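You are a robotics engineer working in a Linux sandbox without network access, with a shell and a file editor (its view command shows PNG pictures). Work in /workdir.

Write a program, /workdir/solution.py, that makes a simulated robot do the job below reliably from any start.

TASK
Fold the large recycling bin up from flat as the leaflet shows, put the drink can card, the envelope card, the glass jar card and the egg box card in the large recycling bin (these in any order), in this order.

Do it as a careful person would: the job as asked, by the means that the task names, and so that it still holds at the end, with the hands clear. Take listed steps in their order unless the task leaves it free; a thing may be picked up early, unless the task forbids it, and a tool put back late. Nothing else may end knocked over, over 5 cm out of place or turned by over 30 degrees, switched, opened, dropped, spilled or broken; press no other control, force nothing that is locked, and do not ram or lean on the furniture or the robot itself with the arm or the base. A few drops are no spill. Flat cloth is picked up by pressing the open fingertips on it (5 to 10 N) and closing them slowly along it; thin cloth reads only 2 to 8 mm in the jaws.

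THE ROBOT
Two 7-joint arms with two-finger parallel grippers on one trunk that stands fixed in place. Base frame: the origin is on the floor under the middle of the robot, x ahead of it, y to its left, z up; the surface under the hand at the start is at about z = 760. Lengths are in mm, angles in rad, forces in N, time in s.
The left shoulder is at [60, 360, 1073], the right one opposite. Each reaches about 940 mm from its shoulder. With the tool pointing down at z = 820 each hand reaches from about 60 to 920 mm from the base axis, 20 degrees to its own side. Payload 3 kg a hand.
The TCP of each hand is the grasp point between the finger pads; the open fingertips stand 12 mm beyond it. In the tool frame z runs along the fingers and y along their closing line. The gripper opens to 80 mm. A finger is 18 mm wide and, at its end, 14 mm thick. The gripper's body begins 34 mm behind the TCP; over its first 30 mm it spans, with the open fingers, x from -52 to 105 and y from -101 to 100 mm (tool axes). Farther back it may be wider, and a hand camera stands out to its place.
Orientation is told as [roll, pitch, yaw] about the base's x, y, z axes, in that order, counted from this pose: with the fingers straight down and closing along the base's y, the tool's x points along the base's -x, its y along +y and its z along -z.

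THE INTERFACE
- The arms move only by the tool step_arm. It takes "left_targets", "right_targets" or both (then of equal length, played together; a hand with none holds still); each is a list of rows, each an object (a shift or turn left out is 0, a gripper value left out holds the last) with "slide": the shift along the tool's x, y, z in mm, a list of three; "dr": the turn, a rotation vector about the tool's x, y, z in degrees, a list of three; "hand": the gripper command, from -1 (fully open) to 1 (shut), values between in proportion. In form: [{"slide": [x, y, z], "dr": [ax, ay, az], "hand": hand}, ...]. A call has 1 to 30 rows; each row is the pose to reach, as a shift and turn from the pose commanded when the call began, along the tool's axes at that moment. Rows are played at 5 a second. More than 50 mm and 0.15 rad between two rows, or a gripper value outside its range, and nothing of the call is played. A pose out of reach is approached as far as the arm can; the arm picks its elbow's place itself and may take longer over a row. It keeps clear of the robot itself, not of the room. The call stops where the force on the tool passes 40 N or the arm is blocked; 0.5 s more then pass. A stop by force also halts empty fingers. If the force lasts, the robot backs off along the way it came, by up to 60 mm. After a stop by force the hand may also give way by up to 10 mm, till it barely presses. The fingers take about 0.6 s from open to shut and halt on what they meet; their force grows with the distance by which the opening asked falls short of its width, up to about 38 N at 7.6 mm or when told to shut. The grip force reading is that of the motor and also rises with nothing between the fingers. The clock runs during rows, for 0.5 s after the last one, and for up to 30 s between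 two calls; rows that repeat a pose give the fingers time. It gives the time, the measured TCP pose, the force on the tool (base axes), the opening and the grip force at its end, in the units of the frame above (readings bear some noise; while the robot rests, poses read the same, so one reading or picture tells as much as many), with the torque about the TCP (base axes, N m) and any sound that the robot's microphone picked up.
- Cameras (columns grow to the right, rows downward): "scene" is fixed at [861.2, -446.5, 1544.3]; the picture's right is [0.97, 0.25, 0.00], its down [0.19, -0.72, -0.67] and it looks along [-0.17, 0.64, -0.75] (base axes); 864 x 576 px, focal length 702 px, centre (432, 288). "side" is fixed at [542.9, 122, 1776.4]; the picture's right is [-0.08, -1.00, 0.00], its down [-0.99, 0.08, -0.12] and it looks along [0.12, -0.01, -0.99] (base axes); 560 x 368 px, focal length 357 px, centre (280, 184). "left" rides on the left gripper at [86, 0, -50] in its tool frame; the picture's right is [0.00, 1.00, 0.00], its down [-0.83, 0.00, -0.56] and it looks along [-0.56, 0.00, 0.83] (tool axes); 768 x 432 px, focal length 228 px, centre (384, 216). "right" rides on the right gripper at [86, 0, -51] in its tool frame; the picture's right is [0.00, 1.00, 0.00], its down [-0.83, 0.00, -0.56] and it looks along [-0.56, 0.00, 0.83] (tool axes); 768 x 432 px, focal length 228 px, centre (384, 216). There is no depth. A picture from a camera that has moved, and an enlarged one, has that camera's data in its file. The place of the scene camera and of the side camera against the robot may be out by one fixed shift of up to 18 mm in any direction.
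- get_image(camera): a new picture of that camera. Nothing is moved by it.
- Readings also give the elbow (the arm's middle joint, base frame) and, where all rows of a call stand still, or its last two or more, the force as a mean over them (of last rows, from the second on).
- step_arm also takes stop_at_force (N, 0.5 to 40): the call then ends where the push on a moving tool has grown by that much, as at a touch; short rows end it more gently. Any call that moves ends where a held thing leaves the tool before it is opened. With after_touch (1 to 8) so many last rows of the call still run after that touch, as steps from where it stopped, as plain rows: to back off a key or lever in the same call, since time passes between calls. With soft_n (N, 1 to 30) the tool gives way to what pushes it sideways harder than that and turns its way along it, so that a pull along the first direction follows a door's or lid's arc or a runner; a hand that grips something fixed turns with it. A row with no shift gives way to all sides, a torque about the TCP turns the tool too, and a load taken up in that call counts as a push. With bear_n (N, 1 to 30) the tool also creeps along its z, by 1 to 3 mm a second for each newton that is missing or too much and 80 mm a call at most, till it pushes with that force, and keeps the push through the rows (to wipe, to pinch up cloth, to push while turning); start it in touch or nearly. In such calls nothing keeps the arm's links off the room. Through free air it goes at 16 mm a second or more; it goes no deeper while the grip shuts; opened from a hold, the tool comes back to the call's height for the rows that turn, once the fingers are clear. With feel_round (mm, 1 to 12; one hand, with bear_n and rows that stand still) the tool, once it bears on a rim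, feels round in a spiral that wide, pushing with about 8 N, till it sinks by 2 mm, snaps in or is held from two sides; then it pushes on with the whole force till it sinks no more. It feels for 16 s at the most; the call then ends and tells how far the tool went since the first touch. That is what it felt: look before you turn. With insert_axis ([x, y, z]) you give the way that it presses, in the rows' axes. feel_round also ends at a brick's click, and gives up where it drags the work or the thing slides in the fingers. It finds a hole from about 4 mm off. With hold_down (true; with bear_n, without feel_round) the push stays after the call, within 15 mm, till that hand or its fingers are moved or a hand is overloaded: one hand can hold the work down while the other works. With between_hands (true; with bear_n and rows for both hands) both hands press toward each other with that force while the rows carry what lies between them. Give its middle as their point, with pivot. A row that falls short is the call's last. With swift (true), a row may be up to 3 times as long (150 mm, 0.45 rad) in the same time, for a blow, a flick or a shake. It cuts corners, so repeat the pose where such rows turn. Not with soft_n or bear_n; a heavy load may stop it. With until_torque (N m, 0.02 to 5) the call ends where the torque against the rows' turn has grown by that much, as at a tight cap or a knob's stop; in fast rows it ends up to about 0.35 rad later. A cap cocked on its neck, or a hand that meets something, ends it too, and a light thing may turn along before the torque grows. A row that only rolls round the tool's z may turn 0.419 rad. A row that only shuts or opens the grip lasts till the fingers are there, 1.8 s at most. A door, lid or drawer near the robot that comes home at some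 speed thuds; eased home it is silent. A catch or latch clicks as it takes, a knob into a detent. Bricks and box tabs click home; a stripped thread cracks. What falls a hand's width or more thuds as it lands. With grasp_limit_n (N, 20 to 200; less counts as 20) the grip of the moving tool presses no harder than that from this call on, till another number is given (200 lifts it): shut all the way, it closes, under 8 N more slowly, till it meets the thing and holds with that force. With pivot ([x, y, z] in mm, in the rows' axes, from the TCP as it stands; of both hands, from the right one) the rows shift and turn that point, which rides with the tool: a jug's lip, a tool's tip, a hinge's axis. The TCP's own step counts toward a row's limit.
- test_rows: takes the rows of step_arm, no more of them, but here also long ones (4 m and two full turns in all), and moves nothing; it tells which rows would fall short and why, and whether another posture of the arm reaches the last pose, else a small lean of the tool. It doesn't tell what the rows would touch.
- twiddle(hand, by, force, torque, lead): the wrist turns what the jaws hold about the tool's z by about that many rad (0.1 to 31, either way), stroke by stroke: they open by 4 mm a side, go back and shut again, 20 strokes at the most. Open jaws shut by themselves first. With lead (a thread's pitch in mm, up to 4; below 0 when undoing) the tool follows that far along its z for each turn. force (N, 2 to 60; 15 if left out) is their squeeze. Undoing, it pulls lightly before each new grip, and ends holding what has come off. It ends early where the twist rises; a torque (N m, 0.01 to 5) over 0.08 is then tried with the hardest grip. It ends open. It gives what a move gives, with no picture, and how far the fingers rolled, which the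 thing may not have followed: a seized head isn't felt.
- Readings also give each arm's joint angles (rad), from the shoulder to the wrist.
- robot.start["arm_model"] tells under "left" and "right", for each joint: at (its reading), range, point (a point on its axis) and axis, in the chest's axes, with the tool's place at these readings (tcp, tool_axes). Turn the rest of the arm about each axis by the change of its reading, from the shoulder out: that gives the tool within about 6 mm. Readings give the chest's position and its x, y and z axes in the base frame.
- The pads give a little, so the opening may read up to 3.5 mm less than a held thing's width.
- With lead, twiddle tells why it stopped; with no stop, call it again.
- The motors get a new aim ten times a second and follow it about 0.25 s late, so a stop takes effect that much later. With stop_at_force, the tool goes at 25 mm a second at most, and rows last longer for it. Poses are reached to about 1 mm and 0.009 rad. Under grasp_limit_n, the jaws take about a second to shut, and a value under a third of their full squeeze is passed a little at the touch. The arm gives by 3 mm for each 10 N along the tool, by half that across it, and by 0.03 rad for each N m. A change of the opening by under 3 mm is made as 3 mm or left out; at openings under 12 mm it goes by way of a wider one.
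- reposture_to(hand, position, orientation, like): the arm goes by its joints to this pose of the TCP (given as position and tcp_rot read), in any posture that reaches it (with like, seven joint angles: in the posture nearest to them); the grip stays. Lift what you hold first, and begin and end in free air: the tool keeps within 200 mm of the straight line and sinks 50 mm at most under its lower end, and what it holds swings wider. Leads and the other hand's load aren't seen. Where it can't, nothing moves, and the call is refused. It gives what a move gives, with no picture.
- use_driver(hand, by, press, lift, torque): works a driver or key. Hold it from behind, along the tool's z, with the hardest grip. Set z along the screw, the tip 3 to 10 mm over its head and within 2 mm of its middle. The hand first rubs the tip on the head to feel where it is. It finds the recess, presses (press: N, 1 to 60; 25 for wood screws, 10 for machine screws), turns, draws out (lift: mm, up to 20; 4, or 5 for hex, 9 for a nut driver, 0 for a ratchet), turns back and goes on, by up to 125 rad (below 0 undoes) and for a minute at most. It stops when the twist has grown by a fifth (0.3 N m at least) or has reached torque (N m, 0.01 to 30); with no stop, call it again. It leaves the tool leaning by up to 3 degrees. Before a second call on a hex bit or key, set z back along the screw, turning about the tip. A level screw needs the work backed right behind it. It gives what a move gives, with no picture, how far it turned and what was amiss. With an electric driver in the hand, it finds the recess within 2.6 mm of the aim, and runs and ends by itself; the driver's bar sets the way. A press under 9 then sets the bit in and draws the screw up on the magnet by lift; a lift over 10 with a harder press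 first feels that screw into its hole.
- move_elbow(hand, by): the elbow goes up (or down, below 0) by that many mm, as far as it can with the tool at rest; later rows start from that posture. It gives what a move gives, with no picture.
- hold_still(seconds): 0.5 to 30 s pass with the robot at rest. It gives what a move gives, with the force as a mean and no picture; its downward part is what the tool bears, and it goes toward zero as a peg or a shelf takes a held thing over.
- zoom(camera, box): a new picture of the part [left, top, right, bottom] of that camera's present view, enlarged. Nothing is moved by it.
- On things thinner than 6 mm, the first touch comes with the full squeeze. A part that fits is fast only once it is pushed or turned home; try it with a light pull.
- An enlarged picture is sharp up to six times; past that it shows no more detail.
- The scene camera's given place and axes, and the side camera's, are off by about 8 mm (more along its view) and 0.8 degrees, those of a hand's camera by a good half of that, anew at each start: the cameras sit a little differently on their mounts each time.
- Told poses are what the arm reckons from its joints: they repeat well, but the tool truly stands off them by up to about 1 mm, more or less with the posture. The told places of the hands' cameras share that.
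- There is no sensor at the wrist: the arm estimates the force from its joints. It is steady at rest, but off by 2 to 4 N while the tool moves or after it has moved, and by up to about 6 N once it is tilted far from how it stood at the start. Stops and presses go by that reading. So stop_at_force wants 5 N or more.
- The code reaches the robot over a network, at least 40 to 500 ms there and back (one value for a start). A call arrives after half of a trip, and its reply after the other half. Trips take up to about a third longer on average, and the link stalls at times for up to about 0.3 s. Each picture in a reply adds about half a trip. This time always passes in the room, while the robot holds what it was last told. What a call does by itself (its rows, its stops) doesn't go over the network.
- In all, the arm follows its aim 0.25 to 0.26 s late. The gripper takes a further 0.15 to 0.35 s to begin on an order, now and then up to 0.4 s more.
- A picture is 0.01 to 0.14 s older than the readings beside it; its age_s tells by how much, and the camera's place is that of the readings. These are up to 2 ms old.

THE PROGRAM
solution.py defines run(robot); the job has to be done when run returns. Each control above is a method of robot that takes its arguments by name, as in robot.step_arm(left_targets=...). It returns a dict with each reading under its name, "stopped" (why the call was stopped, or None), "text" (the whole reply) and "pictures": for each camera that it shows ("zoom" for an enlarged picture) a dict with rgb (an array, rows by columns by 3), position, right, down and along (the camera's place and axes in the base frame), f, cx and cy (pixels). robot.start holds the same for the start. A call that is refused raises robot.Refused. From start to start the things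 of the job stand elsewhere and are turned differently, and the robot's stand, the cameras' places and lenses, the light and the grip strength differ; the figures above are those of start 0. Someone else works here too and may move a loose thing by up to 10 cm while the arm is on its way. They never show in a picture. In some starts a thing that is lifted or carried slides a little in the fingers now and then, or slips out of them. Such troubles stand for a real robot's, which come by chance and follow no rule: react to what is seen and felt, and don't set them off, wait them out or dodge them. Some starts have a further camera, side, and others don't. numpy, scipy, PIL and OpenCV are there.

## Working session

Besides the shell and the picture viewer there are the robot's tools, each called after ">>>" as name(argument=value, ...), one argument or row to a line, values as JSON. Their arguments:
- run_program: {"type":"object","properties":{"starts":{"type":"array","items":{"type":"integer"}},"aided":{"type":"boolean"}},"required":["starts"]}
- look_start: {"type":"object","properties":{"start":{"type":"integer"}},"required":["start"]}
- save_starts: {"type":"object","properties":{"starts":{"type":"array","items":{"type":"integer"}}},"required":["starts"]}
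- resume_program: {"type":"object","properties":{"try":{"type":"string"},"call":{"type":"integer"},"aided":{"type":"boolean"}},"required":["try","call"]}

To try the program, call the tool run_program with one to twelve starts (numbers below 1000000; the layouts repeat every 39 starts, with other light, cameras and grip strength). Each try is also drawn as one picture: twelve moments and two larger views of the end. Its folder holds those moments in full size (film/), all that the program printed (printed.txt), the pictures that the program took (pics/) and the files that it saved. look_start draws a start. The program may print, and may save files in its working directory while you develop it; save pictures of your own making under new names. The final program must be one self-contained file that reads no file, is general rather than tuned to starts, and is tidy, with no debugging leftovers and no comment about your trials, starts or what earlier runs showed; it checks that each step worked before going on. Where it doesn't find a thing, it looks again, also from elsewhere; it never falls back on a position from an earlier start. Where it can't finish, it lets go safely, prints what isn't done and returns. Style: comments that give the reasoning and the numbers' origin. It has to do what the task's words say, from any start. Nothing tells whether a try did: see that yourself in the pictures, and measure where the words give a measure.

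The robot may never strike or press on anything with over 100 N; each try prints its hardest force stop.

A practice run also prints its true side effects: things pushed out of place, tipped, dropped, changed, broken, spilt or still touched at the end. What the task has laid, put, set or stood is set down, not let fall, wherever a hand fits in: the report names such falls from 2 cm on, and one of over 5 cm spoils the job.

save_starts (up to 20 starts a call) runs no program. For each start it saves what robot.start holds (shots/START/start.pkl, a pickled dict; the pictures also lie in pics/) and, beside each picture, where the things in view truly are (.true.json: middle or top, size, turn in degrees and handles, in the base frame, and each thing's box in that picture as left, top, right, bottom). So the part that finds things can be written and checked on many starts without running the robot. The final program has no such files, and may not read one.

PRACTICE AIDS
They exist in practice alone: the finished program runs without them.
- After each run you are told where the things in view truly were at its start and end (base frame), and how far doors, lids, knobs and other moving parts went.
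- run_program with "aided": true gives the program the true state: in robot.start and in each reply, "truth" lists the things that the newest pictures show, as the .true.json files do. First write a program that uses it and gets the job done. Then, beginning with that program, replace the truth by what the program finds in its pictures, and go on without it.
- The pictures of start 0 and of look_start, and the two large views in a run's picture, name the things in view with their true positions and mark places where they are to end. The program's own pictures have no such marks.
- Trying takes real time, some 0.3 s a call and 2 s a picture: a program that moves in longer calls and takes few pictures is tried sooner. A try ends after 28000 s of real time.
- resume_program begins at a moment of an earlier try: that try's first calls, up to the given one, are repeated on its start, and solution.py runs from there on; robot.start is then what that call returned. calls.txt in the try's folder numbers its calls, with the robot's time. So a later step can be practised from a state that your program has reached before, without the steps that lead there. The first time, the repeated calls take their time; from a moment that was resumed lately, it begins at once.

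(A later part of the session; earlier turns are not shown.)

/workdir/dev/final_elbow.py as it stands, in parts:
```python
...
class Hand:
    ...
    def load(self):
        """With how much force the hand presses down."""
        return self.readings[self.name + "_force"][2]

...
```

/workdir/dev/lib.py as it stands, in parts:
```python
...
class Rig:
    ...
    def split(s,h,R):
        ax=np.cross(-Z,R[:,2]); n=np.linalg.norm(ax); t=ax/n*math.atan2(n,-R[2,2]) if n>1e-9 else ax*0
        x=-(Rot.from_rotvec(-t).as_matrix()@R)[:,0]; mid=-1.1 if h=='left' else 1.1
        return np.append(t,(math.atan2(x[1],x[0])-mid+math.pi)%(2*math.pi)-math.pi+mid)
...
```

View /workdir/runs/104_start500213/film.png

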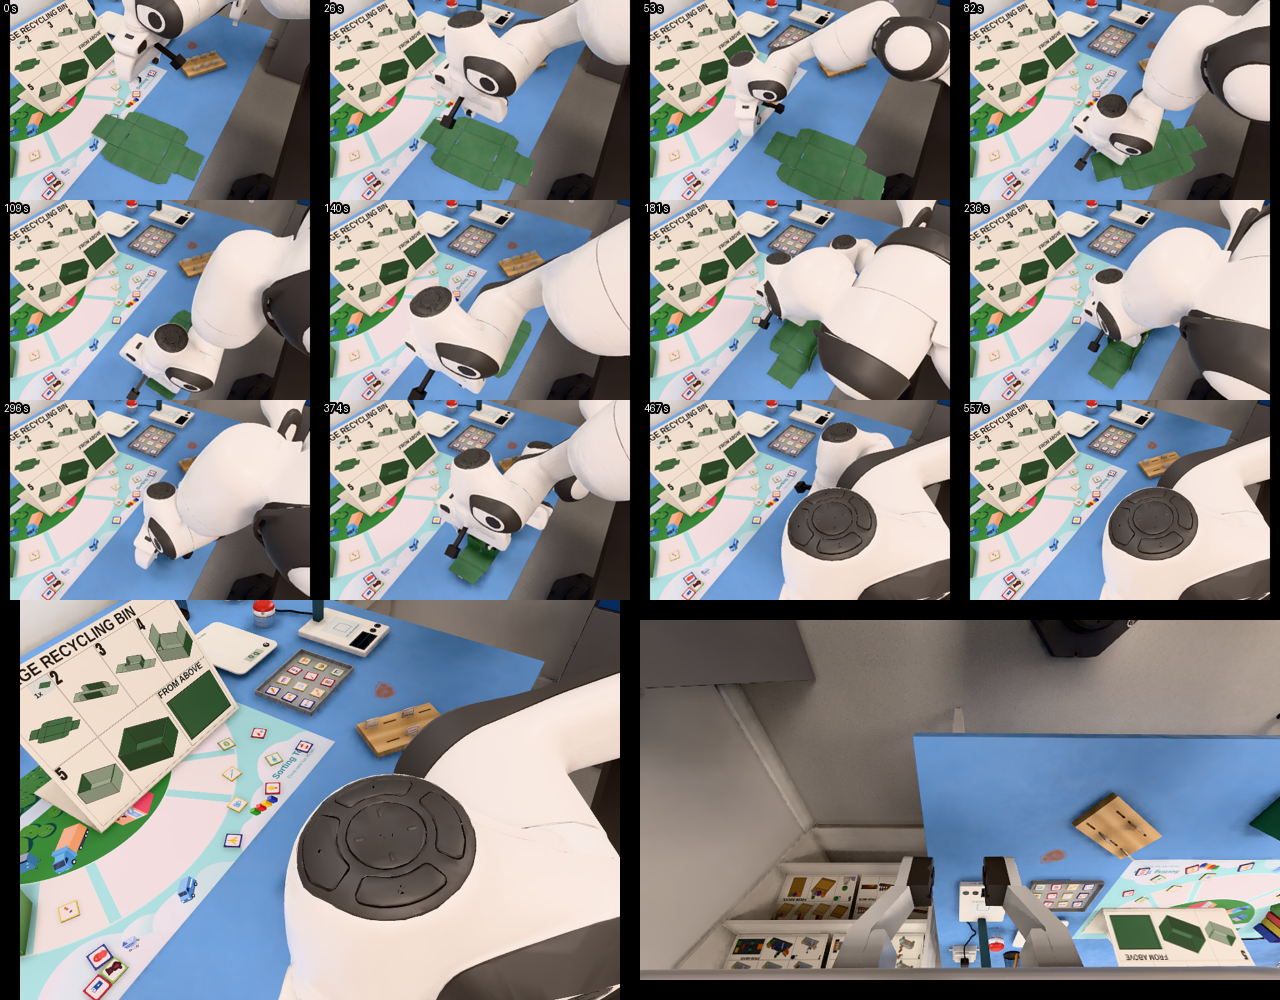

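View /workdir/dev/sheet_104.png

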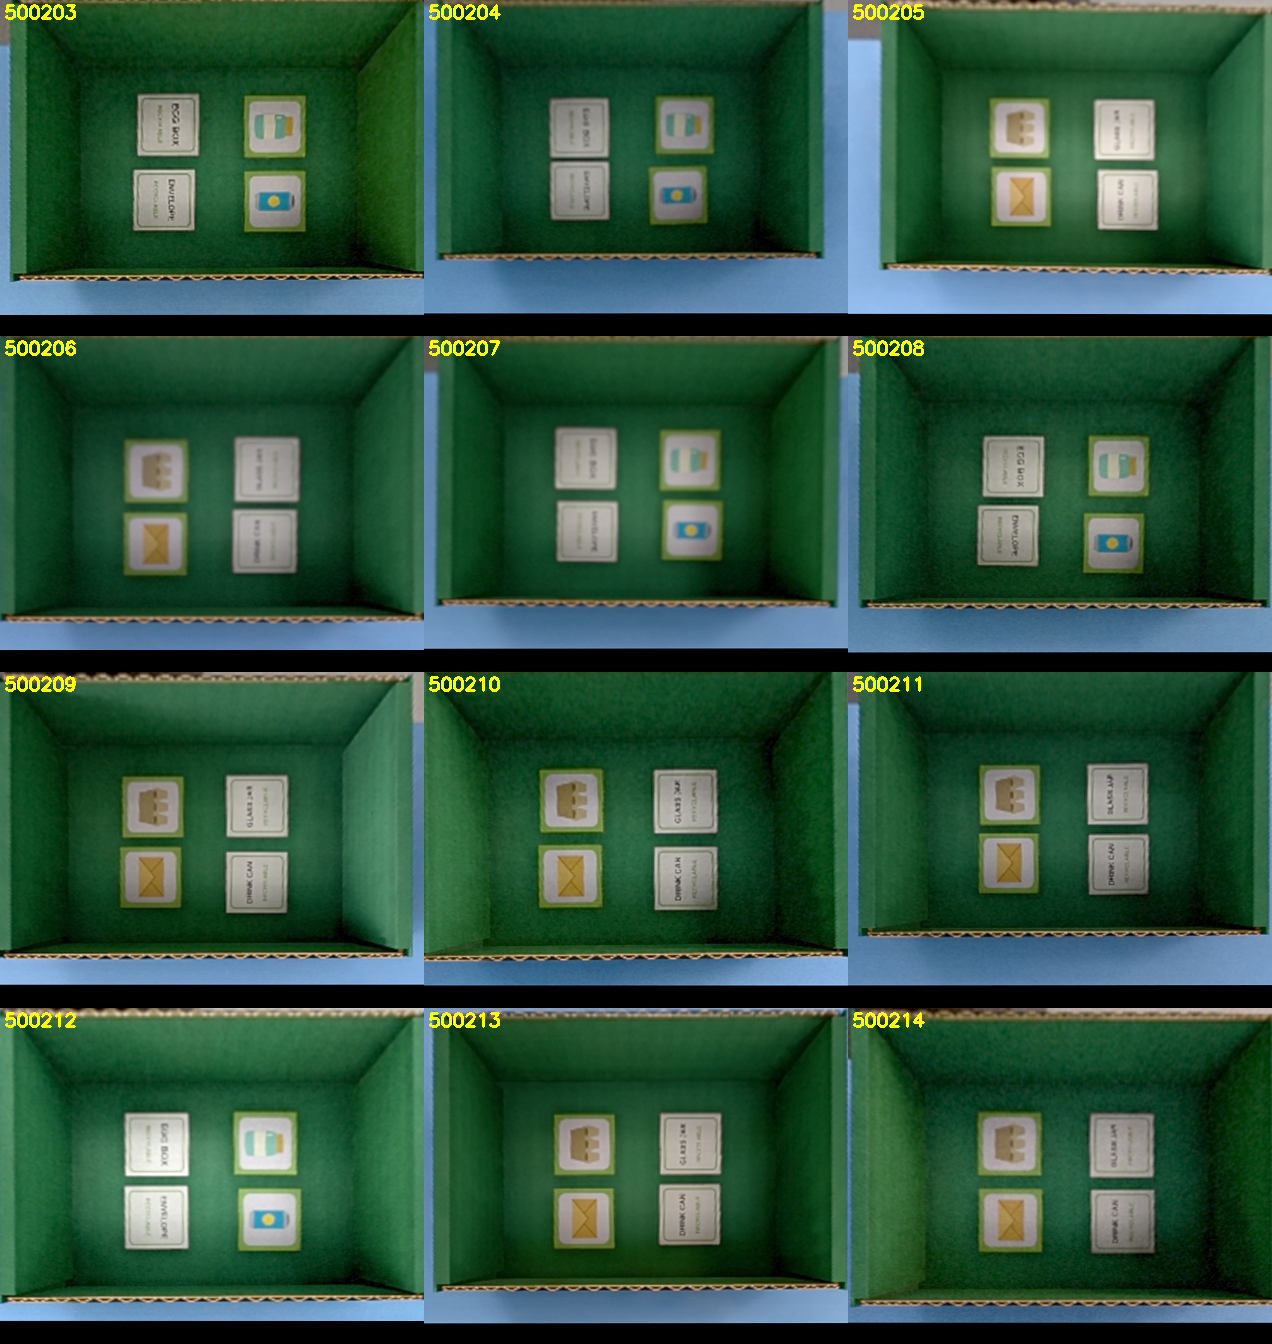

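```bash
cd /workdir && sed -n 330,760p solution.py
```

```text
        def score(angle):
            self.state[hinge] = angle
            return float((self.silhouette(view) * gain).sum())

        self.state[hinge] = float(max(angles, key=score))


def sign_name(*signs):
    return "".join("+" if sign > 0 else "-" for sign in signs)


class Bin(Thing):
    """The blank. Hinges are named by their signs along u and v: 'wall+', 'ear+-', 'inner-'."""
    name, thickness, colour = "bin", SHEET, staticmethod(is_green)
    half_size = (END_HINGE + 1, WALL_HINGE + 1)
    WALL = [(EAR_HINGE, WALL_HINGE), (EAR_HINGE, WALL_EDGE),
            (-EAR_HINGE, WALL_EDGE), (-EAR_HINGE, WALL_HINGE)]
    EAR = [(EAR_HINGE, 52.5), (117.0, 52.5), (120.0, 56.0),
           (120.0, 89.7), (95.5, 104.5), (EAR_HINGE, 105.5)]
    END = {"outer": (END_HINGE, 51.5, TOP_HINGE, 51.5),     # from u, half width, to u, half width
           "top": (TOP_HINGE, 48.4, INNER_HINGE, 48.4),
           "inner": (INNER_HINGE, 48.4, END_EDGE, 45.3)}

    def __init__(self):
        super().__init__()
        for s in "+-":
            self.state.update({part + s: 0.0 for part in ("wall", "ear+", "ear-", *self.END)})

    def swap_ends(self):
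        """Describe the same bin with its frame turned half round."""
        self.state = {key.translate(str.maketrans("+-", "-+")): value for key, value in self.state.items()}
        self.state["yaw"] += 180

    def loose_hinges(self):
        if min(self.state["outer+"], self.state["outer-"]) > 80:        # finished, it is rigid
            return []
        return [name for name, angle in self.state.items()
                if (name[:-1] == "wall" and angle > 45) or (name[:-1] == "outer" and 5 < angle < 60)]

    def plates(self):
        def fold(points, name, axis, through):
            through = np.array([*through, SHEET / 2])
            return (points - through) @ turned(axis, self.state[name]).T + through

        plates = [self.slab(CORNERS * (END_HINGE, WALL_HINGE))]
        for s in (1, -1):
            wall = "wall" + sign_name(s), (s, 0, 0), (0, s * WALL_HINGE)
            plates.append(fold(self.slab(self.WALL) * (1, s, 1), *wall))
            for e in (1, -1):
                ear = "ear" + sign_name(e, s), (0, -e, 0), (e * EAR_HINGE, 0)
                plates.append(fold(fold(self.slab(self.EAR) * (e, s, 1), *ear), *wall))
            chain = []
            for part, (u0, half0, u1, half1) in self.END.items():
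                chain.insert(0, (part + sign_name(s), (0, -s, 0), (s * u0, 0)))
                points = self.slab([(u0, half0), (u1, half1), (u1, -half1), (u0, -half0)]) * (s, 1, 1)
                for hinge in chain:
                    points = fold(points, *hinge)
                plates.append(points)
        frame = self.frame
        return [frame.origin + points @ frame.axes.T for points in plates]


class Holder(Thing):
    """The wooden block in which the cards stand."""
    name, thickness, colour = "card holder", 18.0, staticmethod(is_wood)
    half_size = (95.0, 50.0)

    def plates(self):
        frame = self.frame
        return [frame.origin + self.slab(CORNERS * self.half_size) @ frame.axes.T]


# ------------------------------------------------------------------------------------- hands

REACH = 710.0       # from shoulder to wrist; at 719 the arm is straight and its elbow may flip
ELBOW_OUT = [-0.8, 0.4, 0.9, 2.3, -0.3, 0.7, -1.3]      # joint angles (rad), the upper arm tilted outward


class Hand:
    """One arm, moved by poses in the base frame: (position, tool axes, opening or None)."""

    def __init__(self, robot, name, readings):
        self.robot, self.name = robot, name
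        self.readings = readings        # the newest of all readings, shared by both hands
        self.outward = LEFT if name == "left" else -LEFT
        self.shoulder = 60 * AHEAD + 360 * self.outward + 1073 * UP
        self.mount = np.zeros(6)
        self.clicked = False

    @property
    def position(self):
        return np.array(self.readings[self.name + "_position"], float)

    @property
    def axes(self):
        turn = Rotation.from_euler("xyz", self.readings[self.name + "_tcp_rot"])
        return turn.as_matrix() @ pointing_down(-AHEAD)

    @property
    def width(self):
        return self.readings[self.name + "_width"]

    @property
    def holds(self):
        """Whether the fingers squeeze a card; by its faces it reads 2.2, by its edges 29."""
        return self.width > 1.5 and self.readings[self.name + "_gripper_force"] > 8

    @property
    def load(self):
        """With how much force the hand presses down."""
        return self.readings[self.name + "_force"][2]

    def note(self, reply):
        self.readings.update(reply)
        self.clicked |= "click" in str(reply.get("heard", ""))
        return reply

    def view(self):
        return View(self.robot.get_image(camera=self.name)["pictures"][self.name], self.mount)

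    def close_up(self, view, points):
        """An enlarged view of these points; `view` is the hand's present one."""
        pixels, size = view.project(points), np.array(view.rgb.shape[1::-1])
        low, high = pixels.min(0), pixels.max(0)
        half = size * max((high - low) / size) / 2
        box = np.clip([(low + high) / 2 - half, (low + high) / 2 + half], 0, size).round().astype(int)
        reply = self.robot.zoom(camera=self.name, box=box.ravel().tolist())
        return View(reply["pictures"]["zoom"], self.mount)

    def wait(self, seconds):
        self.note(self.robot.hold_still(seconds=seconds))

    def spread_elbow(self):
        """Swing the elbow outward with the tool in place: the forearm then clears the other wrist."""
        with contextlib.suppress(self.robot.Refused):
            self.note(self.robot.reposture_to(hand=self.name, position=self.position.tolist(), like=ELBOW_OUT,
                                              orientation=self.readings[self.name + "_tcp_rot"]))

    def excess(self, position, axes, opening=None):
        """By how much a pose is out of reach. The wrist is 207 behind the TCP, 88 off its axis."""
        arm = position - 207 * axes[:, 2] - self.shoulder
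        along = arm @ axes[:, 2]
        return math.hypot(math.sqrt(arm @ arm - along ** 2) - 88, along) - REACH

    def row(self, position, axes, opening):
        """A pose as a row of step_arm, drawn in toward the shoulder if it is out of reach."""
        inward = (self.shoulder - position) * (1, 1, 0)
        position = position + inward / np.linalg.norm(inward) * max(0.0, self.excess(position, axes))
        turn = Rotation.from_matrix(self.axes.T @ axes).as_rotvec(degrees=True)
        row = {"slide": ((position - self.position) @ self.axes).tolist(), "dr": turn.tolist()}
        if opening is not None:
            row["hand"] = float(np.clip(1 - 2 * opening / OPEN, -1, 1))
        return row

    def play(self, poses, holding=False, **options):
        """Go through poses, five a second; raise Halted if the hand doesn't get through."""
        poses = list(poses)
        while poses:
            poses[:1] = self.line(poses[:1], mm=48, degrees=8.5)     # the most that a row may do
            rows = [self.row(*pose) for pose in poses[:30]]
            stop = self.note(self.robot.step_arm(**{self.name + "_targets": rows}, **options))["stopped"]
            if stop and "held thing left" in stop and not holding:
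                # Card that folds away under the fingers sets this off as well, so go on.
                poses = poses[max(1, int(stop.split()[3]) - 1):]
            elif stop:
                raise Halted(f"the {self.name} hand was {stop}")
            elif "bear_n" not in options and np.linalg.norm(self.position - poses[len(rows) - 1][0]) > 10:
                raise Halted(f"the {self.name} hand fell short")
            else:
                poses = poses[30:]

    def lean_and_yaw(self, axes):
        """The tool's lean (a level rotation vector) and its yaw, unwrapped to the wrist's range."""
        axis = np.cross(-UP, axes[:, 2])
        lean = axis * math.atan2(np.linalg.norm(axis), -axes[2, 2]) / (np.linalg.norm(axis) + 1e-12)
        x, y, _ = -Rotation.from_rotvec(-lean).apply(axes[:, 0])
        middle = -62 * self.outward[1]      # the yaw at the middle of the last joint's range
        return np.append(np.degrees(lean), middle + wrap(math.degrees(math.atan2(y, x)) - middle))

    def turn_from(self, axes):
        """How far the hand has turned about the vertical from these axes."""
        return self.lean_and_yaw(self.axes)[3] - self.lean_and_yaw(axes)[3]

    def line(self, poses, mm=40.0, degrees=7.5):
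        """Poses along straight lines from where the hand is through the given ones."""
        position, angles, path = self.position, self.lean_and_yaw(self.axes), []
        for goal, axes, opening in poses:
            shift, turn = goal - position, self.lean_and_yaw(axes) - angles
            rows = max(1, np.linalg.norm(shift) / mm, np.linalg.norm(turn) / degrees)
            for share in steps(0, 1, 1 / rows):
                *lean, yaw = angles + turn * share
                now = Rotation.from_rotvec(lean, degrees=True).as_matrix() @ turned(UP, yaw)
                path.append((position + shift * share, now @ pointing_down(-AHEAD), opening))
            position, angles = goal, angles + turn
        return path

    def go(self, *poses, mm=40.0, **options):
        self.play(self.line(poses, mm), **options)

    def approach(self, *poses, **options):
        """Go as far as the hand can; tell whether it arrived."""
        try:
            self.go(*poses, **options)
        except Halted:
            return False
        return True

    def shifted(self, shift, opening=None):
        return self.position + shift, self.axes, opening

    def pinch(self, position, axes):
        """Shut the fingers at this pose and tell how wide they stay."""
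        self.play([(position, axes, 0)] * 4)
        return self.width

    def touch_down(self, depth):
        """Sink slowly till the fingertips meet something; tell whether they did."""
        return not self.approach(self.shifted(-UP * depth), mm=1.5, stop_at_force=6)

    def let_go(self):
        """Open, and draw back along the fingers till they are clear of the bin."""
        self.approach(*[self.shifted(0, max(self.width, 36))] * 3)
        self.approach(self.shifted(-90 * self.axes[:, 2]))


def backs_off(step):
    """If the hand is halted in this step it lets go, and the step gives None."""
    @functools.wraps(step)
    def guarded(hand, *arguments, **options):
        try:
            return step(hand, *arguments, **options)
        except Halted:
            hand.let_go()
            return None
    return guarded


def by_edge(point, axes, side, opening=0.0):
    """The pose that puts the fingertips' outer edge on the given side at this point."""
    across = math.copysign(opening / 2 + FINGER, axes[:, 1] @ side)
    return point - axes @ (0, across, TIP), axes, opening


# ----------------------------------------------------------------------------------- finding

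SEARCH_X, SEARCH_Y = np.arange(250.0, 1050.0, 4.0), np.arange(-650.0, 750.0, 4.0)


def park(hand):
    """Out of the other arm's way, high over the room between the robot and the table."""
    hand.approach(hand.shifted(UP * max(0.0, TABLE + 140 - hand.position[2])),
                  (370 * AHEAD + 520 * hand.outward + 1040 * UP, pointing_down(-AHEAD), None))


def find(thing, hand):
    """Find a flat thing from high above, from further places if need be."""
    for ahead, aside in ((480, 300), (480, 170), (630, 300), (630, 170), (480, 450)):
        hand.approach((ahead * AHEAD + aside * hand.outward + 1040 * UP, pointing_down(-AHEAD), 0))
        view = hand.view()
        thing.state.update(x=ahead + 150.0, y=(aside - 120) * hand.outward[1])
        if thing.search(view, SEARCH_X, SEARCH_Y, range(0, 180, 4)) > AGREES:
            thing.fit([view])
            return
    raise Trouble(f"I can't see the {thing.name}")


def calibrate(thing, hand):
    """View a thing from three sides: that tells its place and how the camera sits on the hand.

    The hand also steps aside between them, or a twisted camera would look like a twisted thing.
    """
    for _ in attempts(3, f"my views of the {thing.name} don't agree"):
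        views = []
        for yaw, aside in ((0, -50), (-80, 50), (-160, -50)):
            side = turned(UP, yaw * hand.outward[1]) @ -AHEAD
            position = thing.frame.at(0, 0, 210) + 30 * (side - AHEAD) + aside * hand.outward
            hand.approach((position, pointing_down(side), 0))
            views.append(hand.view())
        thing.fit(views[:1], mounts=[hand.mount], reaches=(16, 8, 4))
        if thing.fit(views, mounts=[hand.mount], reaches=(16, 8, 4, 2)) > AGREES:
            return views
        hand.mount[:] = 0       # the thing may have been moved between the views
        find(thing, hand)


def bare_strip(views, y):
    """The x of the table's near edge and of the game board's: the steps to and from its blue."""
    xs, ys = np.arange(200.0, 1050.0), np.arange(y - 300, y + 300, 4.0)     # the strip is over 250 deep
    colours = [view.colours(table_grid(xs, ys)) for view in views]
    bare = np.mean([is_blue(rgb) | is_green(rgb) for rgb in colours], axis=(0, 2))
    step = np.correlate(bare, np.repeat([-1.0, 1.0], 12), "valid") / 12
    edge = step[:550].argmax()
    if step[edge] < 0.25:
        raise Trouble("I can't see the table's edge")
    return xs[edge + 12], xs[edge + 12 + 250 + step[edge + 250:].argmin()]


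def locate(thing, hand, pose, scans=None):
    """Measure a thing from pose(frame), with the hinges in scans ({name: angles to try}).

    If it isn't where it should be, it is searched for and measured again over its new place;
    if it doesn't show at all, the hand looks from higher up.
    """
    def match(view):
        thing.fit([view], reaches=(24, 12, 6))
        for hinge, angles in (scans or {}).items():
            thing.scan(view, hinge, angles)
        return thing.fit([view], sorted({*thing.loose_hinges(), *(scans or {})})) > AGREES

    height = 0
    for _ in attempts(5, f"I have lost sight of the {thing.name}"):
        position, axes, opening = pose(thing.frame)
        hand.approach((position + UP * height, axes, opening))
        view, before, (x, y, yaw) = hand.view(), dict(thing.state), thing.place
        if not match(view):
            thing.state.update(before)
            near = np.arange(-400.0, 400.0, 4.0)
            thing.search(view, x + near, y + near, yaw + np.arange(-90, 91, 5))
            if not match(view):
                thing.state.update(before)
                height += 40
                continue
        if np.linalg.norm(thing.place - (x, y, yaw)) < 20:
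            return view
        height = 0


# ---------------------------------------------------------------------- laying the blank out

def track_blank(job):
    """See where the left hand's last stroke has taken the blank."""
    hand, blank = job.left, job.bin
    x, y = (hand.position[:2] + blank.place[:2]) / 2
    hand.approach((np.array([x - 20, y, TABLE + 200]), pointing_down(LEFT), 0))
    view = hand.view()
    if blank.search(view, SEARCH_X, SEARCH_Y, range(0, 180, 4)) < 0.6 or blank.fit([view]) < 0.5:
        find(blank, hand)


@backs_off
def slide_fingertip(hand, points, pace=8):
    """Set the shut fingers' tip down at the first point and slide it lightly through the others."""
    # Leaning, the hand has one known low edge. Toward the robot it also reaches further; on a near
    # stroke away from the robot it leans the other way, so the finger trails and the wrist stays bent.
    side = AHEAD if points[0][0] < points[-1][0] < 650 else -AHEAD
    axes = pointing_down(LEFT, side, 15)
    poses = [by_edge(point, axes, side) for point in points]
    start = poses[0][0]
    hand.go((start + UP * 70, axes, 0), (start + UP * 9, axes, 0))
    if hand.touch_down(14):
        level = UP * (hand.position[2] - start[2])
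        path = hand.line([(position + level, axes, 0) for position, _, _ in poses[1:]], pace)
        hand.play([hand.shifted(0)] * 3 + path, bear_n=5, insert_axis=(-UP @ axes).tolist())
    hand.go(hand.shifted(UP * 60, 0))


def clearance(thing, holder, shift):
    """How near a thing comes to the holder on this shift."""
    corners = [plate[0] for plate in thing.plates()]
    rim = np.vstack([c + (np.roll(c, 1, 0) - c) * share for c in corners for share in np.arange(0, 1, 0.1)])
    return min(holder.distance(rim + shift * share) for share in np.linspace(0, 1, 12))


def drag(job, routes, gain, pace=8):
    """Drag the blank on the first route that clears the holder; tell by what share it followed."""
    blank, middle = job.bin, job.bin.frame.origin
    room = min(clearance(blank, job.holder, 0 * UP), 15) - 2
    shift = next((route for route in routes if clearance(blank, job.holder, route) > room), routes[-1])
    shift = shift * min(1.0, 150 / np.linalg.norm(shift))
    start = middle - gain * shift / 6       # the fingertip slips forward on the floor panel
    start[0] = min(start[0], job.board - 90)
    slide_fingertip(job.left, [start, start + gain * shift], pace)
    track_blank(job)
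    return (blank.frame.origin - middle) @ shift / (shift @ shift)


def pull_off_board(job):
    """Draw the blank off the game board briskly, like a tablecloth, so that cards under it stay.

    It is drawn 80 clear of the board, as long as its middle stays 50 from the table's edge.
    """
    for _ in range(4):
        overlap = job.bin.corners()[:, 0].max() - job.board
        way = min(overlap + 80, job.bin.state["x"] - job.edge - 50)
        if way < 35:
            return
        drag(job, [-way * AHEAD, way * (LEFT / 2 - AHEAD), 60 * LEFT], 1.1, pace=38)


def loose_cards(view, xs, ys, least):
    """A frame for each card on the bare table that shows `least` mm2 within these bounds."""
    points = table_grid(xs, ys, 3)
    rgb = view.colours(points) + 1
    # Against the table, white has 1.5 times its red and 0.7 of its blue; wood has 0.5 of its blue.
    red, green, blue = np.moveaxis(rgb / np.median(rgb[is_blue(rgb)], 0), -1, 0)
    white = ((red > 1.3 * green) & (blue > 0.6 * green)).astype(np.uint8)
    white = cv2.morphologyEx(white, cv2.MORPH_OPEN, np.ones((2, 2), np.uint8))
    white = cv2.morphologyEx(white, cv2.MORPH_CLOSE, np.ones((9, 9), np.uint8))     # over the print
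    count, labels = cv2.connectedComponents(white)

    def boxed(patch, yaw):      # how much of the bounds a box round the patch takes in
        own, every = (part[..., :2] @ turned(UP, yaw)[:2, :2] for part in (patch, points))
        return np.sum(((every >= own.min(0)) & (every <= own.max(0))).all(-1))

    cards = []
    for patch in (points[labels == label] for label in range(1, count)):
        if len(patch) > least and np.ptp(patch, axis=0).max() < 50:
            yaw = min(range(-90, 0, 3), key=functools.partial(boxed, patch))
            corner = (patch @ turned(UP, yaw)).min(0)
            x, y, _ = turned(UP, yaw) @ (corner + 13.5)     # the white of a card is 24 to 30 wide
            cards.append(Frame(x, y, wrap(yaw, 90)))
    return cards


def take_by_edges(hand, card, axes):
    """Pinch a lying card gently by two edges, a millimetre over the table; tell whether it came."""
    position = card.at(0, 0, TIP)
    hand.approach((position + UP * 80, axes, 44), (position + UP * 40, axes, 44))
    if hand.approach((position + UP * 6, axes, 44), mm=5, stop_at_force=8) and hand.touch_down(9):
        hand.approach(*[hand.shifted(UP, 0)] * 8, grasp_limit_n=20)
    hand.approach(hand.shifted(UP * 10))
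    return hand.holds


def put_strays_back(job):
    """Put back cards that have come along with the blank.

    They follow it by 70 at the most, so taking them 32 back leaves each within 40 of its place.
    """
    hand, y = job.left, job.bin.state["y"]
```

```bash
cd /workdir && sed -n 760,900p dev/final_elbow.py; cat > solution.py <<'EOF'
def run(robot):
    print(robot.start["text"])
EOF
ls runs | tail -30
```

```text
    hand, y = job.left, job.bin.state["y"]
    hand.approach((np.array([job.board - 40, y, TABLE + 150]), pointing_down(-AHEAD), 0))
    xs, ys = job.board + np.arange(-90, -4), y + np.arange(-180, 180)
    for card in loose_cards(hand.view(), xs, ys, 80):
        axes = pointing_down(-card.u)
        if hand.excess(card.at(0, 0, TIP) + 32 * AHEAD, axes) < 0:
            if take_by_edges(hand, card, axes):
                hand.approach(hand.shifted(32 * AHEAD))
                hand.touch_down(13)
            hand.approach(*[hand.shifted(UP, 40)] * 3, hand.shifted(UP * 70, 40), grasp_limit_n=200)


def swing_points(frame, turn):
    """Where to push on the far flap's side for this turn, which way, and the point it turns about."""
    side = math.copysign(1, frame.v @ AHEAD)
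    end = -math.copysign(1, turn) * side
    reach = 47.5 + 9 * abs(frame.v @ LEFT)      # the flap's half width and the finger's
    return frame.at(150 * end, side * reach), -side * frame.v, frame.at(-78 * end, 0)


def swing(job, turn):
    """Turn the blank by pushing the side of its far flap toward the robot."""
    touch, way, pivot = swing_points(job.bin.frame, turn)
    arc = [pivot + turned(UP, angle) @ (touch - pivot) for angle in steps(0, turn, 1.8)]
    slide_fingertip(job.left, [touch - 8 * way, touch] + arc)
    track_blank(job)


def work_place(job):
    """The nearest place (x, y, yaw) for folding, and whether the bin stands near enough to it.

    At 82 from the table's edge the near wall overhangs it, and both arms reach best. Where that
    would cramp the left arm, the bin goes to 140, with room for a finger on the table beside it.
    To the right, the hand that holds the flap down (245 from the middle) has to clear the holder.
    """
    ahead = job.edge + (82 if job.edge > 430 else 140)
    least = max(job.holder.corners()[:, 1].max() + 245, 170)
    most = max(least + 24, 250)
    x, y, yaw = job.bin.place
    return (np.array([ahead, np.clip(y, least + 12, most - 12), 90]),
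            abs(x - ahead) < 14 and least < y < most and abs(yaw - 90) < 7)


def lay_out(job):
    """Bring the flat blank lengthwise in front of the robot, by drags and swings."""
    blank = job.bin
    if blank.corners()[:, 0].max() > job.board - 30:
        pull_off_board(job)
        put_strays_back(job)
    gain = 1.1      # stroke per shift: the fingertip grips the blank little better than the table does
    for _ in attempts(16, "the blank won't go where I can fold it"):
        blank.state["yaw"] %= 180
        frame, (goal, ready) = blank.frame, work_place(job)
        if ready:
            return
        turn, shift = 90 - blank.state["yaw"], Frame(*goal).origin - frame.origin
        if abs(turn) >= 7:
            # Start the swing where it will end at the work place, with the finger 45 off the board
            # and within reach (x up to 850), and with the flaps (235 with a margin) off the holder.
            touch, _, pivot = swing_points(frame, turn)
            shift = shift - (turned(UP, turn) - np.eye(3)) @ (frame.origin - pivot)
            spare = min(job.board - 45 - touch[0], 850 - touch[0])
            shift[0] = min(shift[0], spare - 12)
            shift[1] = max(shift[1], job.holder.corners()[:, 1].max() + 235 - frame.origin[1])
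            ready = spare > 0 and -25 < shift[0] < 40 and -90 < shift[1] < 15
        if ready:
            swing(job, float(np.clip(turn, -50, 50)))
        else:
            followed = drag(job, [shift, LEFT * max(shift[1], 30)], gain)
            gain = float(np.clip(gain / max(followed, 0.1), 1.0, 1.6))


# ----------------------------------------------------------------------------------- folding
# The creases spring back by some 70 degrees, so every panel is bent well past its place. The right
# hand keeps the bin from sliding, the left one folds and, between its steps, measures the bin.

END_WALL = 73.4     # the middle of a finished end wall, along u
SPLAY = -13.0       # an ear's angle once its wall is up: the table bends it outward on the way


def over_end(frame):
    return frame.at(110, 0, 150), pointing_down(frame.u), OPEN


def stand_back(job):
    """Take the left arm out of the right one's way."""
    job.left.approach((job.bin.frame.at(230, 0, 150), pointing_down(job.bin.frame.u), OPEN))
    job.left.spread_elbow()


def measure(job, scans=None):
    """Measure the bin with the left hand's camera, from over the end that is being folded."""
    return locate(job.bin, job.left, over_end, scans)


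@backs_off
def pinch_wall(hand, position, axes, opening, least):
    """Come down astride a wall and pinch it; tell whether the fingers stay `least` apart."""
    if np.linalg.norm(hand.position - position) > 12:
        hand.go(hand.shifted(UP * max(0.0, TABLE + 105 - hand.position[2]), opening),
                (position + UP * (TABLE + 105 - position[2]), axes, opening))
    hand.go((position, axes, opening), mm=15)
    return hand.pinch(position, axes) > least


@backs_off
def slide_bin(hand, box, goal, grip, tipped=None):
    """Slide the bin to a place (x, y, yaw) by a grip, holding it in the pose `tipped` on the way."""
    start, frame = box.place, box.frame

    def at(share, pose):
        now = Frame(*(start + (goal - start) * share))
        return now.at(*frame.local(pose[0])), now.axes @ frame.axes.T @ pose[1], 0

    rows = max(1, np.linalg.norm((goal - start)[:2]) / 20, abs(goal[2] - start[2]) / 7.5)
    way = [at(share, tipped or grip) for share in (0, 0, *steps(0, 1, 1 / rows))]
    try:
        hand.play(way + [at(1, grip)] * 2, holding=True)
    finally:        # the bin has come as far as the hand has
        turn = hand.turn_from(grip[1])
        x, y, _ = hand.position + turned(UP, turn) @ (frame.origin - grip[0])
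        box.state.update(x=x, y=y, yaw=start[2] + turn)


@backs_off
def hold_flap_down(hand, frame):
    """Press the idle end flap on the table with two wide-set fingertips, so it can't turn."""
    for lean in range(3, 16):       # as upright as the reach allows, for the camera to clear the cards
        axes = pointing_down(-frame.u, -frame.u, lean)
        position = frame.at(-152, 0, SHEET) - TIP * axes[:, 2]
        if hand.excess(position, axes) < -2:
            break
    hand.go((position + UP * 110, axes, 76), (position + UP * 7, axes, 76))
    hand.touch_down(12)
    hand.play([(hand.position, axes, 76)] * 6,      # 25 N leaves a margin to the arm's stop at 40
              bear_n=25, hold_down=True, insert_axis=(-UP @ axes).tolist())


@backs_off
def raise_wall(hand, frame, side, begun):
    """Push on a long wall's edge, carry it up by friction, and hold it bent over till it sets."""
099_start500180
099_start500182
099_start500183
099_start500184
099_start500185
099_start500189
099_start500190
100_start500175
101_start500175
102_start500175
103_start500175
103_start500192
103_start500193
103_start500194
103_start500195
103_start500197
103_start500200
103_start500201
104_start500203
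104_start500204
104_start500205
104_start500206
104_start500207
104_start500208
104_start500209
104_start500210
104_start500211
104_start500212
104_start500213
104_start500214
```

>>> resume_program(
  try="104_start500213",
  call=13,
)

```text
start 500213: the program ran to its end; ended at 22 s after 0 calls; force stops 1, the hardest at 40 N; side effects: big bin is still touched; picture: runs/105_start500213/film.png
truly, at the start (base frame, mm): large recycling bin middle [584.0, 306.0, 762.0], turned -175.0 degrees; drink can card middle [568.0, -230.0, 786.0], turned 55.0 degrees; large recycling bin top [584.0, 302.0, 763.0], turned -175.0 degrees; envelope card middle [621.0, -155.0, 786.0], turned 55.0 degrees; glass jar card middle [536.0, -179.0, 786.0], turned 55.0 degrees; egg box card middle [589.0, -104.0, 786.0], turned 55.0 degrees; tea bag card middle [595.0, -193.0, 786.0], turned 55.0 degrees; glue tube card middle [563.0, -141.0, 786.0], turned 55.0 degrees; card holder middle [585.0, -158.0, 769.0], turned 55.0 degrees; large recycling bin back wall middle [590.0, 227.0, 762.0], turned to -0.0 degrees (shut 90.0, open 0.0); large recycling bin left back ear middle [686.0, 236.0, 763.0], turned to -0.0 degrees (shut 90.0, open 0.0); sweet wrapper card middle [648.0, -118.0, 786.0], turned 55.0 degrees; large recycling bin left outer wall middle [688.0, 315.0, 763.0], turned to 0.9 degrees (shut 90.0, open 0.0); large recycling bin right back ear middle [495.0, 221.0, 761.0], turned to 0.2 degrees (shut 90.0, open 0.0); large recycling bin left wall top middle [719.0, 317.0, 764.0], turned to 0.0 degrees (shut 90.0, open 0.0); banana peel card middle [745.0, 275.0, 762.0], turned -59.0 degrees
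truly, at the end (base frame, mm): large recycling bin middle [560.0, 306.0, 761.0], turned -175.0 degrees; drink can card middle [568.0, -230.0, 786.0], turned 55.0 degrees; large recycling bin top [560.0, 302.0, 762.0], turned -175.0 degrees; envelope card middle [621.0, -155.0, 786.0], turned 55.0 degrees; glass jar card middle [536.0, -179.0, 786.0], turned 55.0 degrees; egg box card middle [589.0, -104.0, 786.0], turned 55.0 degrees; large recycling bin left outer wall middle [664.0, 316.0, 762.0], turned to 2.3 degrees (shut 90.0, open 0.0); large recycling bin back wall middle [567.0, 227.0, 761.0], turned to 0.4 degrees (shut 90.0, open 0.0); large recycling bin front wall middle [552.0, 386.0, 761.0], turned to 0.5 degrees (shut 90.0, open 0.0); large recycling bin left back ear middle [662.0, 237.0, 761.0], turned to 0.7 degrees (shut 90.0, open 0.0); large recycling bin left wall top middle [694.0, 318.0, 763.0], turned to 0.1 degrees (shut 90.0, open 0.0); large recycling bin left front ear middle [648.0, 392.0, 761.0], turned to 0.6 degrees (shut 90.0, open 0.0); large recycling bin left inner wall middle [724.0, 321.0, 765.0], turned to 0.1 degrees (shut 90.0, open 0.0); banana peel card middle [729.0, 276.0, 762.0], turned -64.0 degrees; large recycling bin right outer wall middle [455.0, 297.0, 761.0], turned to 0.1 degrees (shut 90.0, open 0.0); large recycling bin right back ear middle [471.0, 220.0, 761.0], turned to 0.4 degrees (shut 90.0, open 0.0)
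truly, parts that move: large recycling bin back wall turns from 90 (shut) to 0 (open) degrees: -0 at the start, -0 to 0.4 on the way, 0.4 at the end; large recycling bin left back ear turns from 90 (shut) to 0 (open) degrees: -0 at the start, -0 to 0.7 on the way, 0.7 at the end; large recycling bin left outer wall turns from 90 (shut) to 0 (open) degrees: 0.9 at the start, 0.9 to 2.6 on the way, 2.3 at the end; large recycling bin right back ear turns from 90 (shut) to 0 (open) degrees: 0.2 at the start, 0.2 to 0.4 on the way, 0.4 at the end; large recycling bin left wall top turns from 90 (shut) to 0 (open) degrees: 0 at the start, 0 to 0.1 on the way, 0.1 at the end; large recycling bin right outer wall turns from 90 (shut) to 0 (open) degrees: 0.4 at the start, -0 to 0.4 on the way, 0.1 at the end; large recycling bin left inner wall turns from 90 (shut) to 0 (open) degrees: -0 at the start, -0 to 0.1 on the way, 0.1 at the end; large recycling bin right wall top turns from 90 (shut) to 0 (open) degrees: 0.2 at the start, 0.2 to 0.2 on the way, 0.2 at the end
clock: 21.9
left_position: [597.9, 305.8, 778.4]
left_tcp_rot: [0.272, -0.002, -1.567]
left_force: [2.5, 1.4, 2.8]
left_torque: [-0.3, -0.18, 0.03]
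left_width: 9.6
left_gripper_force: 0.1
left_joint angles: [0.199, 0.518, -0.07, 2.381, 0.106, -0.026, -1.531]
left_elbow: [285.0, 320.8, 1307.2]
right_position: [479.8, -300.0, 1039.4]
right_tcp_rot: [0.0, 0.004, 0.002]
right_force: [-0.8, 1.1, -2.0]
right_torque: [-0.11, -0.09, 0.02]
right_width: 0.0
right_gripper_force: 31.9
right_joint angles: [0.126, -0.333, 0.016, 2.513, 0.007, 0.965, 0.136]
right_elbow: [34.1, -362.0, 1398.9]
left joints allow a turn about the tool's z of: [3.142, -4.538]
chest position: [0.0, -0.1, 1073.0]
chest axes: [[1.0, 0.0, 0.0], [0.0, 1.0, 0.0001], [0.0, -0.0001, 1.0]]
stops so far: 1, the hardest at 40 N
stopped in row 6 (left hand): the force on the tool passed its limit at 40 N (the readings are from after the stop); the commanded pose is now the measured one
```

```bash
cd /workdir && cp dev/final_elbow.py solution.py; for r in 100 101 102; do echo "== $r"; grep -E "clock|left_|stopped|stops" runs/${r}_*/printed.txt | head -40; done; cat dev/spy2.py; ls dev
```

```text
== 100
clock: 23.6
left_position: [557.0, 282.9, 777.8]
left_tcp_rot: [0.269, 0.0, -1.569]
left_force: [1.0, 1.8, -2.9]
left_torque: [-0.09, -0.01, -0.1]
left_width: 0.1
left_gripper_force: 0.0
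left_joint angles: [0.262, 0.469, -0.129, 2.496, -0.195, -0.087, -1.216]
left_elbow: [271.1, 314.0, 1318.0]
stops so far: 1, the hardest at 40 N
stopped in row 8 (left hand): the force on the tool passed its limit at 40 N (the readings are from after the stop); the commanded pose is now the measured one
== 101
clock: 82.1
left_position: [443.9, 278.3, 777.9]
left_tcp_rot: [-0.271, 0.002, -1.571]
left_force: [1.3, 0.0, 1.4]
left_torque: [0.14, 0.37, -0.08]
left_width: 8.3
left_gripper_force: 0.3
left_joint angles: [-0.098, 0.332, 0.264, 2.545, -0.084, 0.545, -1.33]
left_elbow: [240.1, 356.0, 1346.0]
stops so far: 2, the hardest at 40 N
stopped in row 6 (left hand): the force on the tool passed its limit at 40 N (the readings are from after the stop); the commanded pose is now the measured one
== 102
start t=80.0 [432.8 281.9 777. ] F [2.3, -0.8, 0.0] w 0.0 g 27.2 stopped in row 9 (left hand): the force on the tool changed by as much
   touch t=85.4 [432.9 282.3 777. ] F [1.3, 0.8, 1.1] w 0.0 g 27.1 stopped in row 7 (left hand): the force on the tool changed by as much
   touch t=90.9 [433.2 282.4 777.4] F [1.2, -0.5, 0.4] w 0.0 g 27.0 stopped in row 8 (left hand): the force on the tool changed by as much
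   touch t=96.6 [433.3 282.2 777.2] F [-1.2, 0.1, 0.8] w 0.0 g 27.0 stopped in row 7 (left hand): the force on the tool changed by as much
   touch t=102.2 [433.2 281.6 777.1] F [0.4, -0.1, 0.8] w 0.0 g 26.9 stopped in row 8 (left hand): the force on the tool changed by as much
   touch t=108.2 [433.2 282.2 777.1] F [0.3, 1.1, 0.8] w 0.0 g 27.3 stopped in row 7 (left hand): the force on the tool changed by as much
   touch t=114.2 [433.8 282.1 776.9] F [0.6, 1.2, 2.8] w 0.0 g 27.2 stopped in row 8 (left hand): the force on the tool changed by as much
   touch t=120.5 [432.8 280.9 777. ] F [0.2, 0.0, 0.9] w 0.0 g 27.3 stopped in row 9 (left hand): the force on the tool changed by as much
   touch t=126.6 [432.7 281.7 777.4] F [-0.1, 1.4, 0.4] w 0.0 g 27.2 stopped in row 8 (left hand): the force on the tool changed by as much
   touch t=133.1 [433.2 280.9 777.2] F [1.5, 0.9, 0.9] w 0.0 g 27.8 stopped in row 8 (left hand): the force on the tool changed by as much
   touch t=139.6 [433.  282.1 777. ] F [2.0, 0.2, 3.4] w 0.0 g 27.3 stopped in row 8 (left hand): the force on the tool changed by as much

# ---- dev only
import json as _json, sys as _sys
class _Spy:
    def __init__(s, r): s.r = r; s.start = r.start; s.Refused = r.Refused; s.n = 0; s.f = open('joints.txt', 'w')
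    def __getattr__(s, name):
        fn = getattr(s.r, name)
        def call(**k):
            s.n += 1
            out = fn(**k)
            if 'left_elbow' in out:
                fr = _sys._getframe(1); names = []
                while fr:
                    names.append(fr.f_code.co_name); fr = fr.f_back
                names = [n for n in names if n not in ('note','play','go','approach','guarded','wait','pinch','call')][:2]
                odd = [l for l in out['text'].splitlines() if 'leant' in l or 'blocked' in l or 'its limit' in l]
                s.f.write(_json.dumps(dict(n=s.n, who=names, odd=odd, stop=out['stopped'], **{q: list(map(float, out[q])) for q in ('left_joint angles','right_joint angles','left_elbow','right_elbow','left_position','right_position','left_force','right_force')}, w=[out['left_width'],out['right_width']], g=[out['left_gripper_force'],out['right_gripper_force']], heard=str(out.get('heard')))) + '\n'); s.f.flush()
            return out
        return call
_run2 = run
def run(robot): _run2(_Spy(robot))
before_tidy.py
dbg.py
e1.py
e10.py
e11.py
e12.py
e13.py
e14.py
e15.py
e16.py
e17.py
e18.py
e19.py
e2.py
e20.py
e21.py
e22.py
e23.py
e24.py
e25.py
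e26.py
e27.py
e28.py
e29.py
e3.py
e30.py
e31.py
e32.py
e33.py
e34.py
e35.py
e36.py
e37.py
e38.py
e39.py
e4.py
e40.py
e41.py
e42.py
e43.py
e44.py
e45.py
e5.py
e6.py
e7.py
e8.py
e9.py
final_bd80711c.py
final_elbow.py
final_trail.py
geom.py
hook.py
last.sh
lasts.sh
lay.json
lay.py
lc.sh
leaf.png
left0.png
left1.png
left2.png
lg.sh
lg2.sh
lib.py
lime.py
mk.sh
odd.py
ov.py
p1.py
p2.py
pic.py
pr.sh
right0.png
right1.png
right2.png
sab1.py
sab2.py
sab3.py
sab4.py
scene0.png
scene1.png
scene2.png
sheet.py
sheet_082.png
sheet_083.png
sheet_084.png
sheet_085.png
sheet_087.png
sheet_090.png
sheet_098.png
sheet_099.png
sheet_103.png
sheet_104.png
side0.png
side1.png
side2.png
spy2.py
src_049
src_066
src_074
src_087
stop56.png
summ.py
t.png
t1.py
t2.py
t3.py
t4.py
top0.png
top1.png
topdown.py
v.py
zs.py
```

```bash
cd /workdir && cat > dev/drags.py <<'EOF'
import glob, json
n=0; cross=0
for f in sorted(glob.glob('runs/*/joints.txt')):
    L=[json.loads(l) for l in open(f)]
    first=True
    for i,r in enumerate(L):
        if r['who'][0]=='slide_fingertip' and i and L[i-1]['who'][0]=='touch_down' and L[i-1]['stop']:
            a,b=L[i-1],r
            j0,j1=a['left_joint angles'][5],b['left_joint angles'][5]
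            n+=1; c=j0*j1<0 or min(abs(j0),abs(j1))<0.1; cross+=c
            if r['stop'] or (c and r['who'][1]=='drag' and first):
                print(f.split('/')[1],r['n'],r['who'][1],'first' if first else '', [round(v) for v in a['left_position']],[round(v) for v in b['left_position']],'j6',j0,j1,'j5',a['left_joint angles'][4],b['left_joint angles'][4],'F',b['left_force'], (r['stop'] or '')[:60])
            first=False
print(n,cross)
EOF
python3 dev/drags.py; grep -l "its limit" runs/*/joints.txt; python3 - <<'EOF'
import pickle,glob
s=pickle.load(open(sorted(glob.glob('/workdir/shots/*/start.pkl'))[0],'rb'))
m=s['arm_model']['left']
print(m if not isinstance(m,dict) else {k:v for k,v in m.items()})
EOF
```

```text
092_start500110 13 drag first [671, 174, 777] [582, 174, 778] j6 0.213 0.035 j5 -0.3 -0.37 F [-0.4, 0.6, -0.9] stopped in row 8 (left hand): the force on the tool passed i
092_start500114 13 drag first [658, 205, 777] [580, 206, 777] j6 0.161 0.005 j5 -0.248 -0.298 F [1.4, 0.0, 7.5] 
092_start500124 13 drag first [592, 177, 777] [459, 177, 777] j6 0.052 -0.157 j5 -0.262 -0.264 F [3.0, 0.2, 7.0] 
092_start500126 13 drag first [671, 117, 777] [505, 116, 777] j6 0.271 -0.007 j5 -0.349 -0.487 F [1.2, -1.0, 4.6] 
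092_start500131 13 drag first [658, 365, 776] [561, 364, 776] j6 0.094 -0.098 j5 0.089 0.075 F [2.5, -3.5, 4.3] 
098_start500149 13 drag first [669, 173, 777] [506, 173, 776] j6 0.206 -0.094 j5 -0.297 -0.387 F [2.5, -0.3, 3.9] 
098_start500157 13 drag first [621, 224, 777] [455, 224, 777] j6 0.066 -0.23 j5 0.0 0.033 F [3.0, 1.9, 5.0] 
098_start500163 13 drag first [592, 175, 777] [459, 177, 776] j6 0.058 -0.171 j5 -0.281 -0.283 F [2.1, 0.5, 4.1] 
098_start500170 13 drag first [658, 363, 777] [561, 364, 776] j6 0.091 -0.103 j5 0.024 0.003 F [0.6, 1.5, 4.3] 
098_start500173 13 drag first [611, 140, 777] [456, 139, 776] j6 0.138 -0.122 j5 -0.319 -0.375 F [4.2, 0.2, 7.7] 
098_start500174 13 drag first [620, 305, 777] [455, 305, 777] j6 0.024 -0.29 j5 0.04 0.047 F [3.2, -2.7, 5.3] 
103_start500175 13 drag first [670, 284, 777] [507, 283, 776] j6 0.138 -0.187 j5 -0.166 -0.197 F [4.7, 0.2, 1.5] 
103_start500192 13 drag first [659, 205, 778] [579, 205, 777] j6 0.161 0.005 j5 -0.293 -0.347 F [2.2, -0.6, 5.8] 
103_start500195 13 drag first [706, 136, 777] [556, 136, 777] j6 0.326 0.054 j5 -0.421 -0.574 F [3.1, -4.0, 4.1] 
103_start500197 13 drag first [769, 344, 778] [610, 344, 777] j6 0.34 -0.003 j5 -0.206 -0.286 F [3.5, 0.6, 4.0] 
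103_start500200 13 drag first [621, 114, 777] [456, 113, 777] j6 0.192 -0.073 j5 -0.433 -0.578 F [1.3, 1.4, 7.1] 
103_start500201 13 drag first [671, 183, 777] [549, 183, 777] j6 0.211 -0.017 j5 -0.305 -0.393 F [4.7, -0.8, 2.9] 
117 56
runs/092_start500110/joints.txt
runs/092_start500131/joints.txt
{'at': [0.08639, -0.04032, 0.04241, 2.33228, 0.00262, 0.8505, 0.12793], 'range': [[-2.86234, 2.86234], [-1.72788, 1.72788], [-2.86234, 2.86234], [0.10472, 3.03687], [-2.86234, 2.86234], [-0.57596, 3.12414], [-3.64774, 2.07694]], 'point': [[60.0, 360.0, 0.0], [60.0, 360.0, 0.0], [47.3, 361.1, 315.7], [129.1, 350.5, 319.1], [469.1, 306.8, 127.5], [469.1, 306.8, 127.5], [556.3, 295.7, 20.4]], 'axis': [[0.0, 0.0, -1.0], [0.0863, 0.9963, 0.0], [0.0402, -0.0035, -0.9992], [0.1284, 0.9917, 0.0017], [-0.745, 0.0953, 0.6603], [0.1267, 0.9919, -0.0002], [0.0009, 0.0001, 1.0]], 'slides': [False, False, False, False, False, False, False], 'tcp': [556.2, 295.6, -79.6], 'tool_axes': [[-1.0, -0.0009, 0.0009], [-0.0009, 1.0, -0.0001], [-0.0009, -0.0001, -1.0]]}
```

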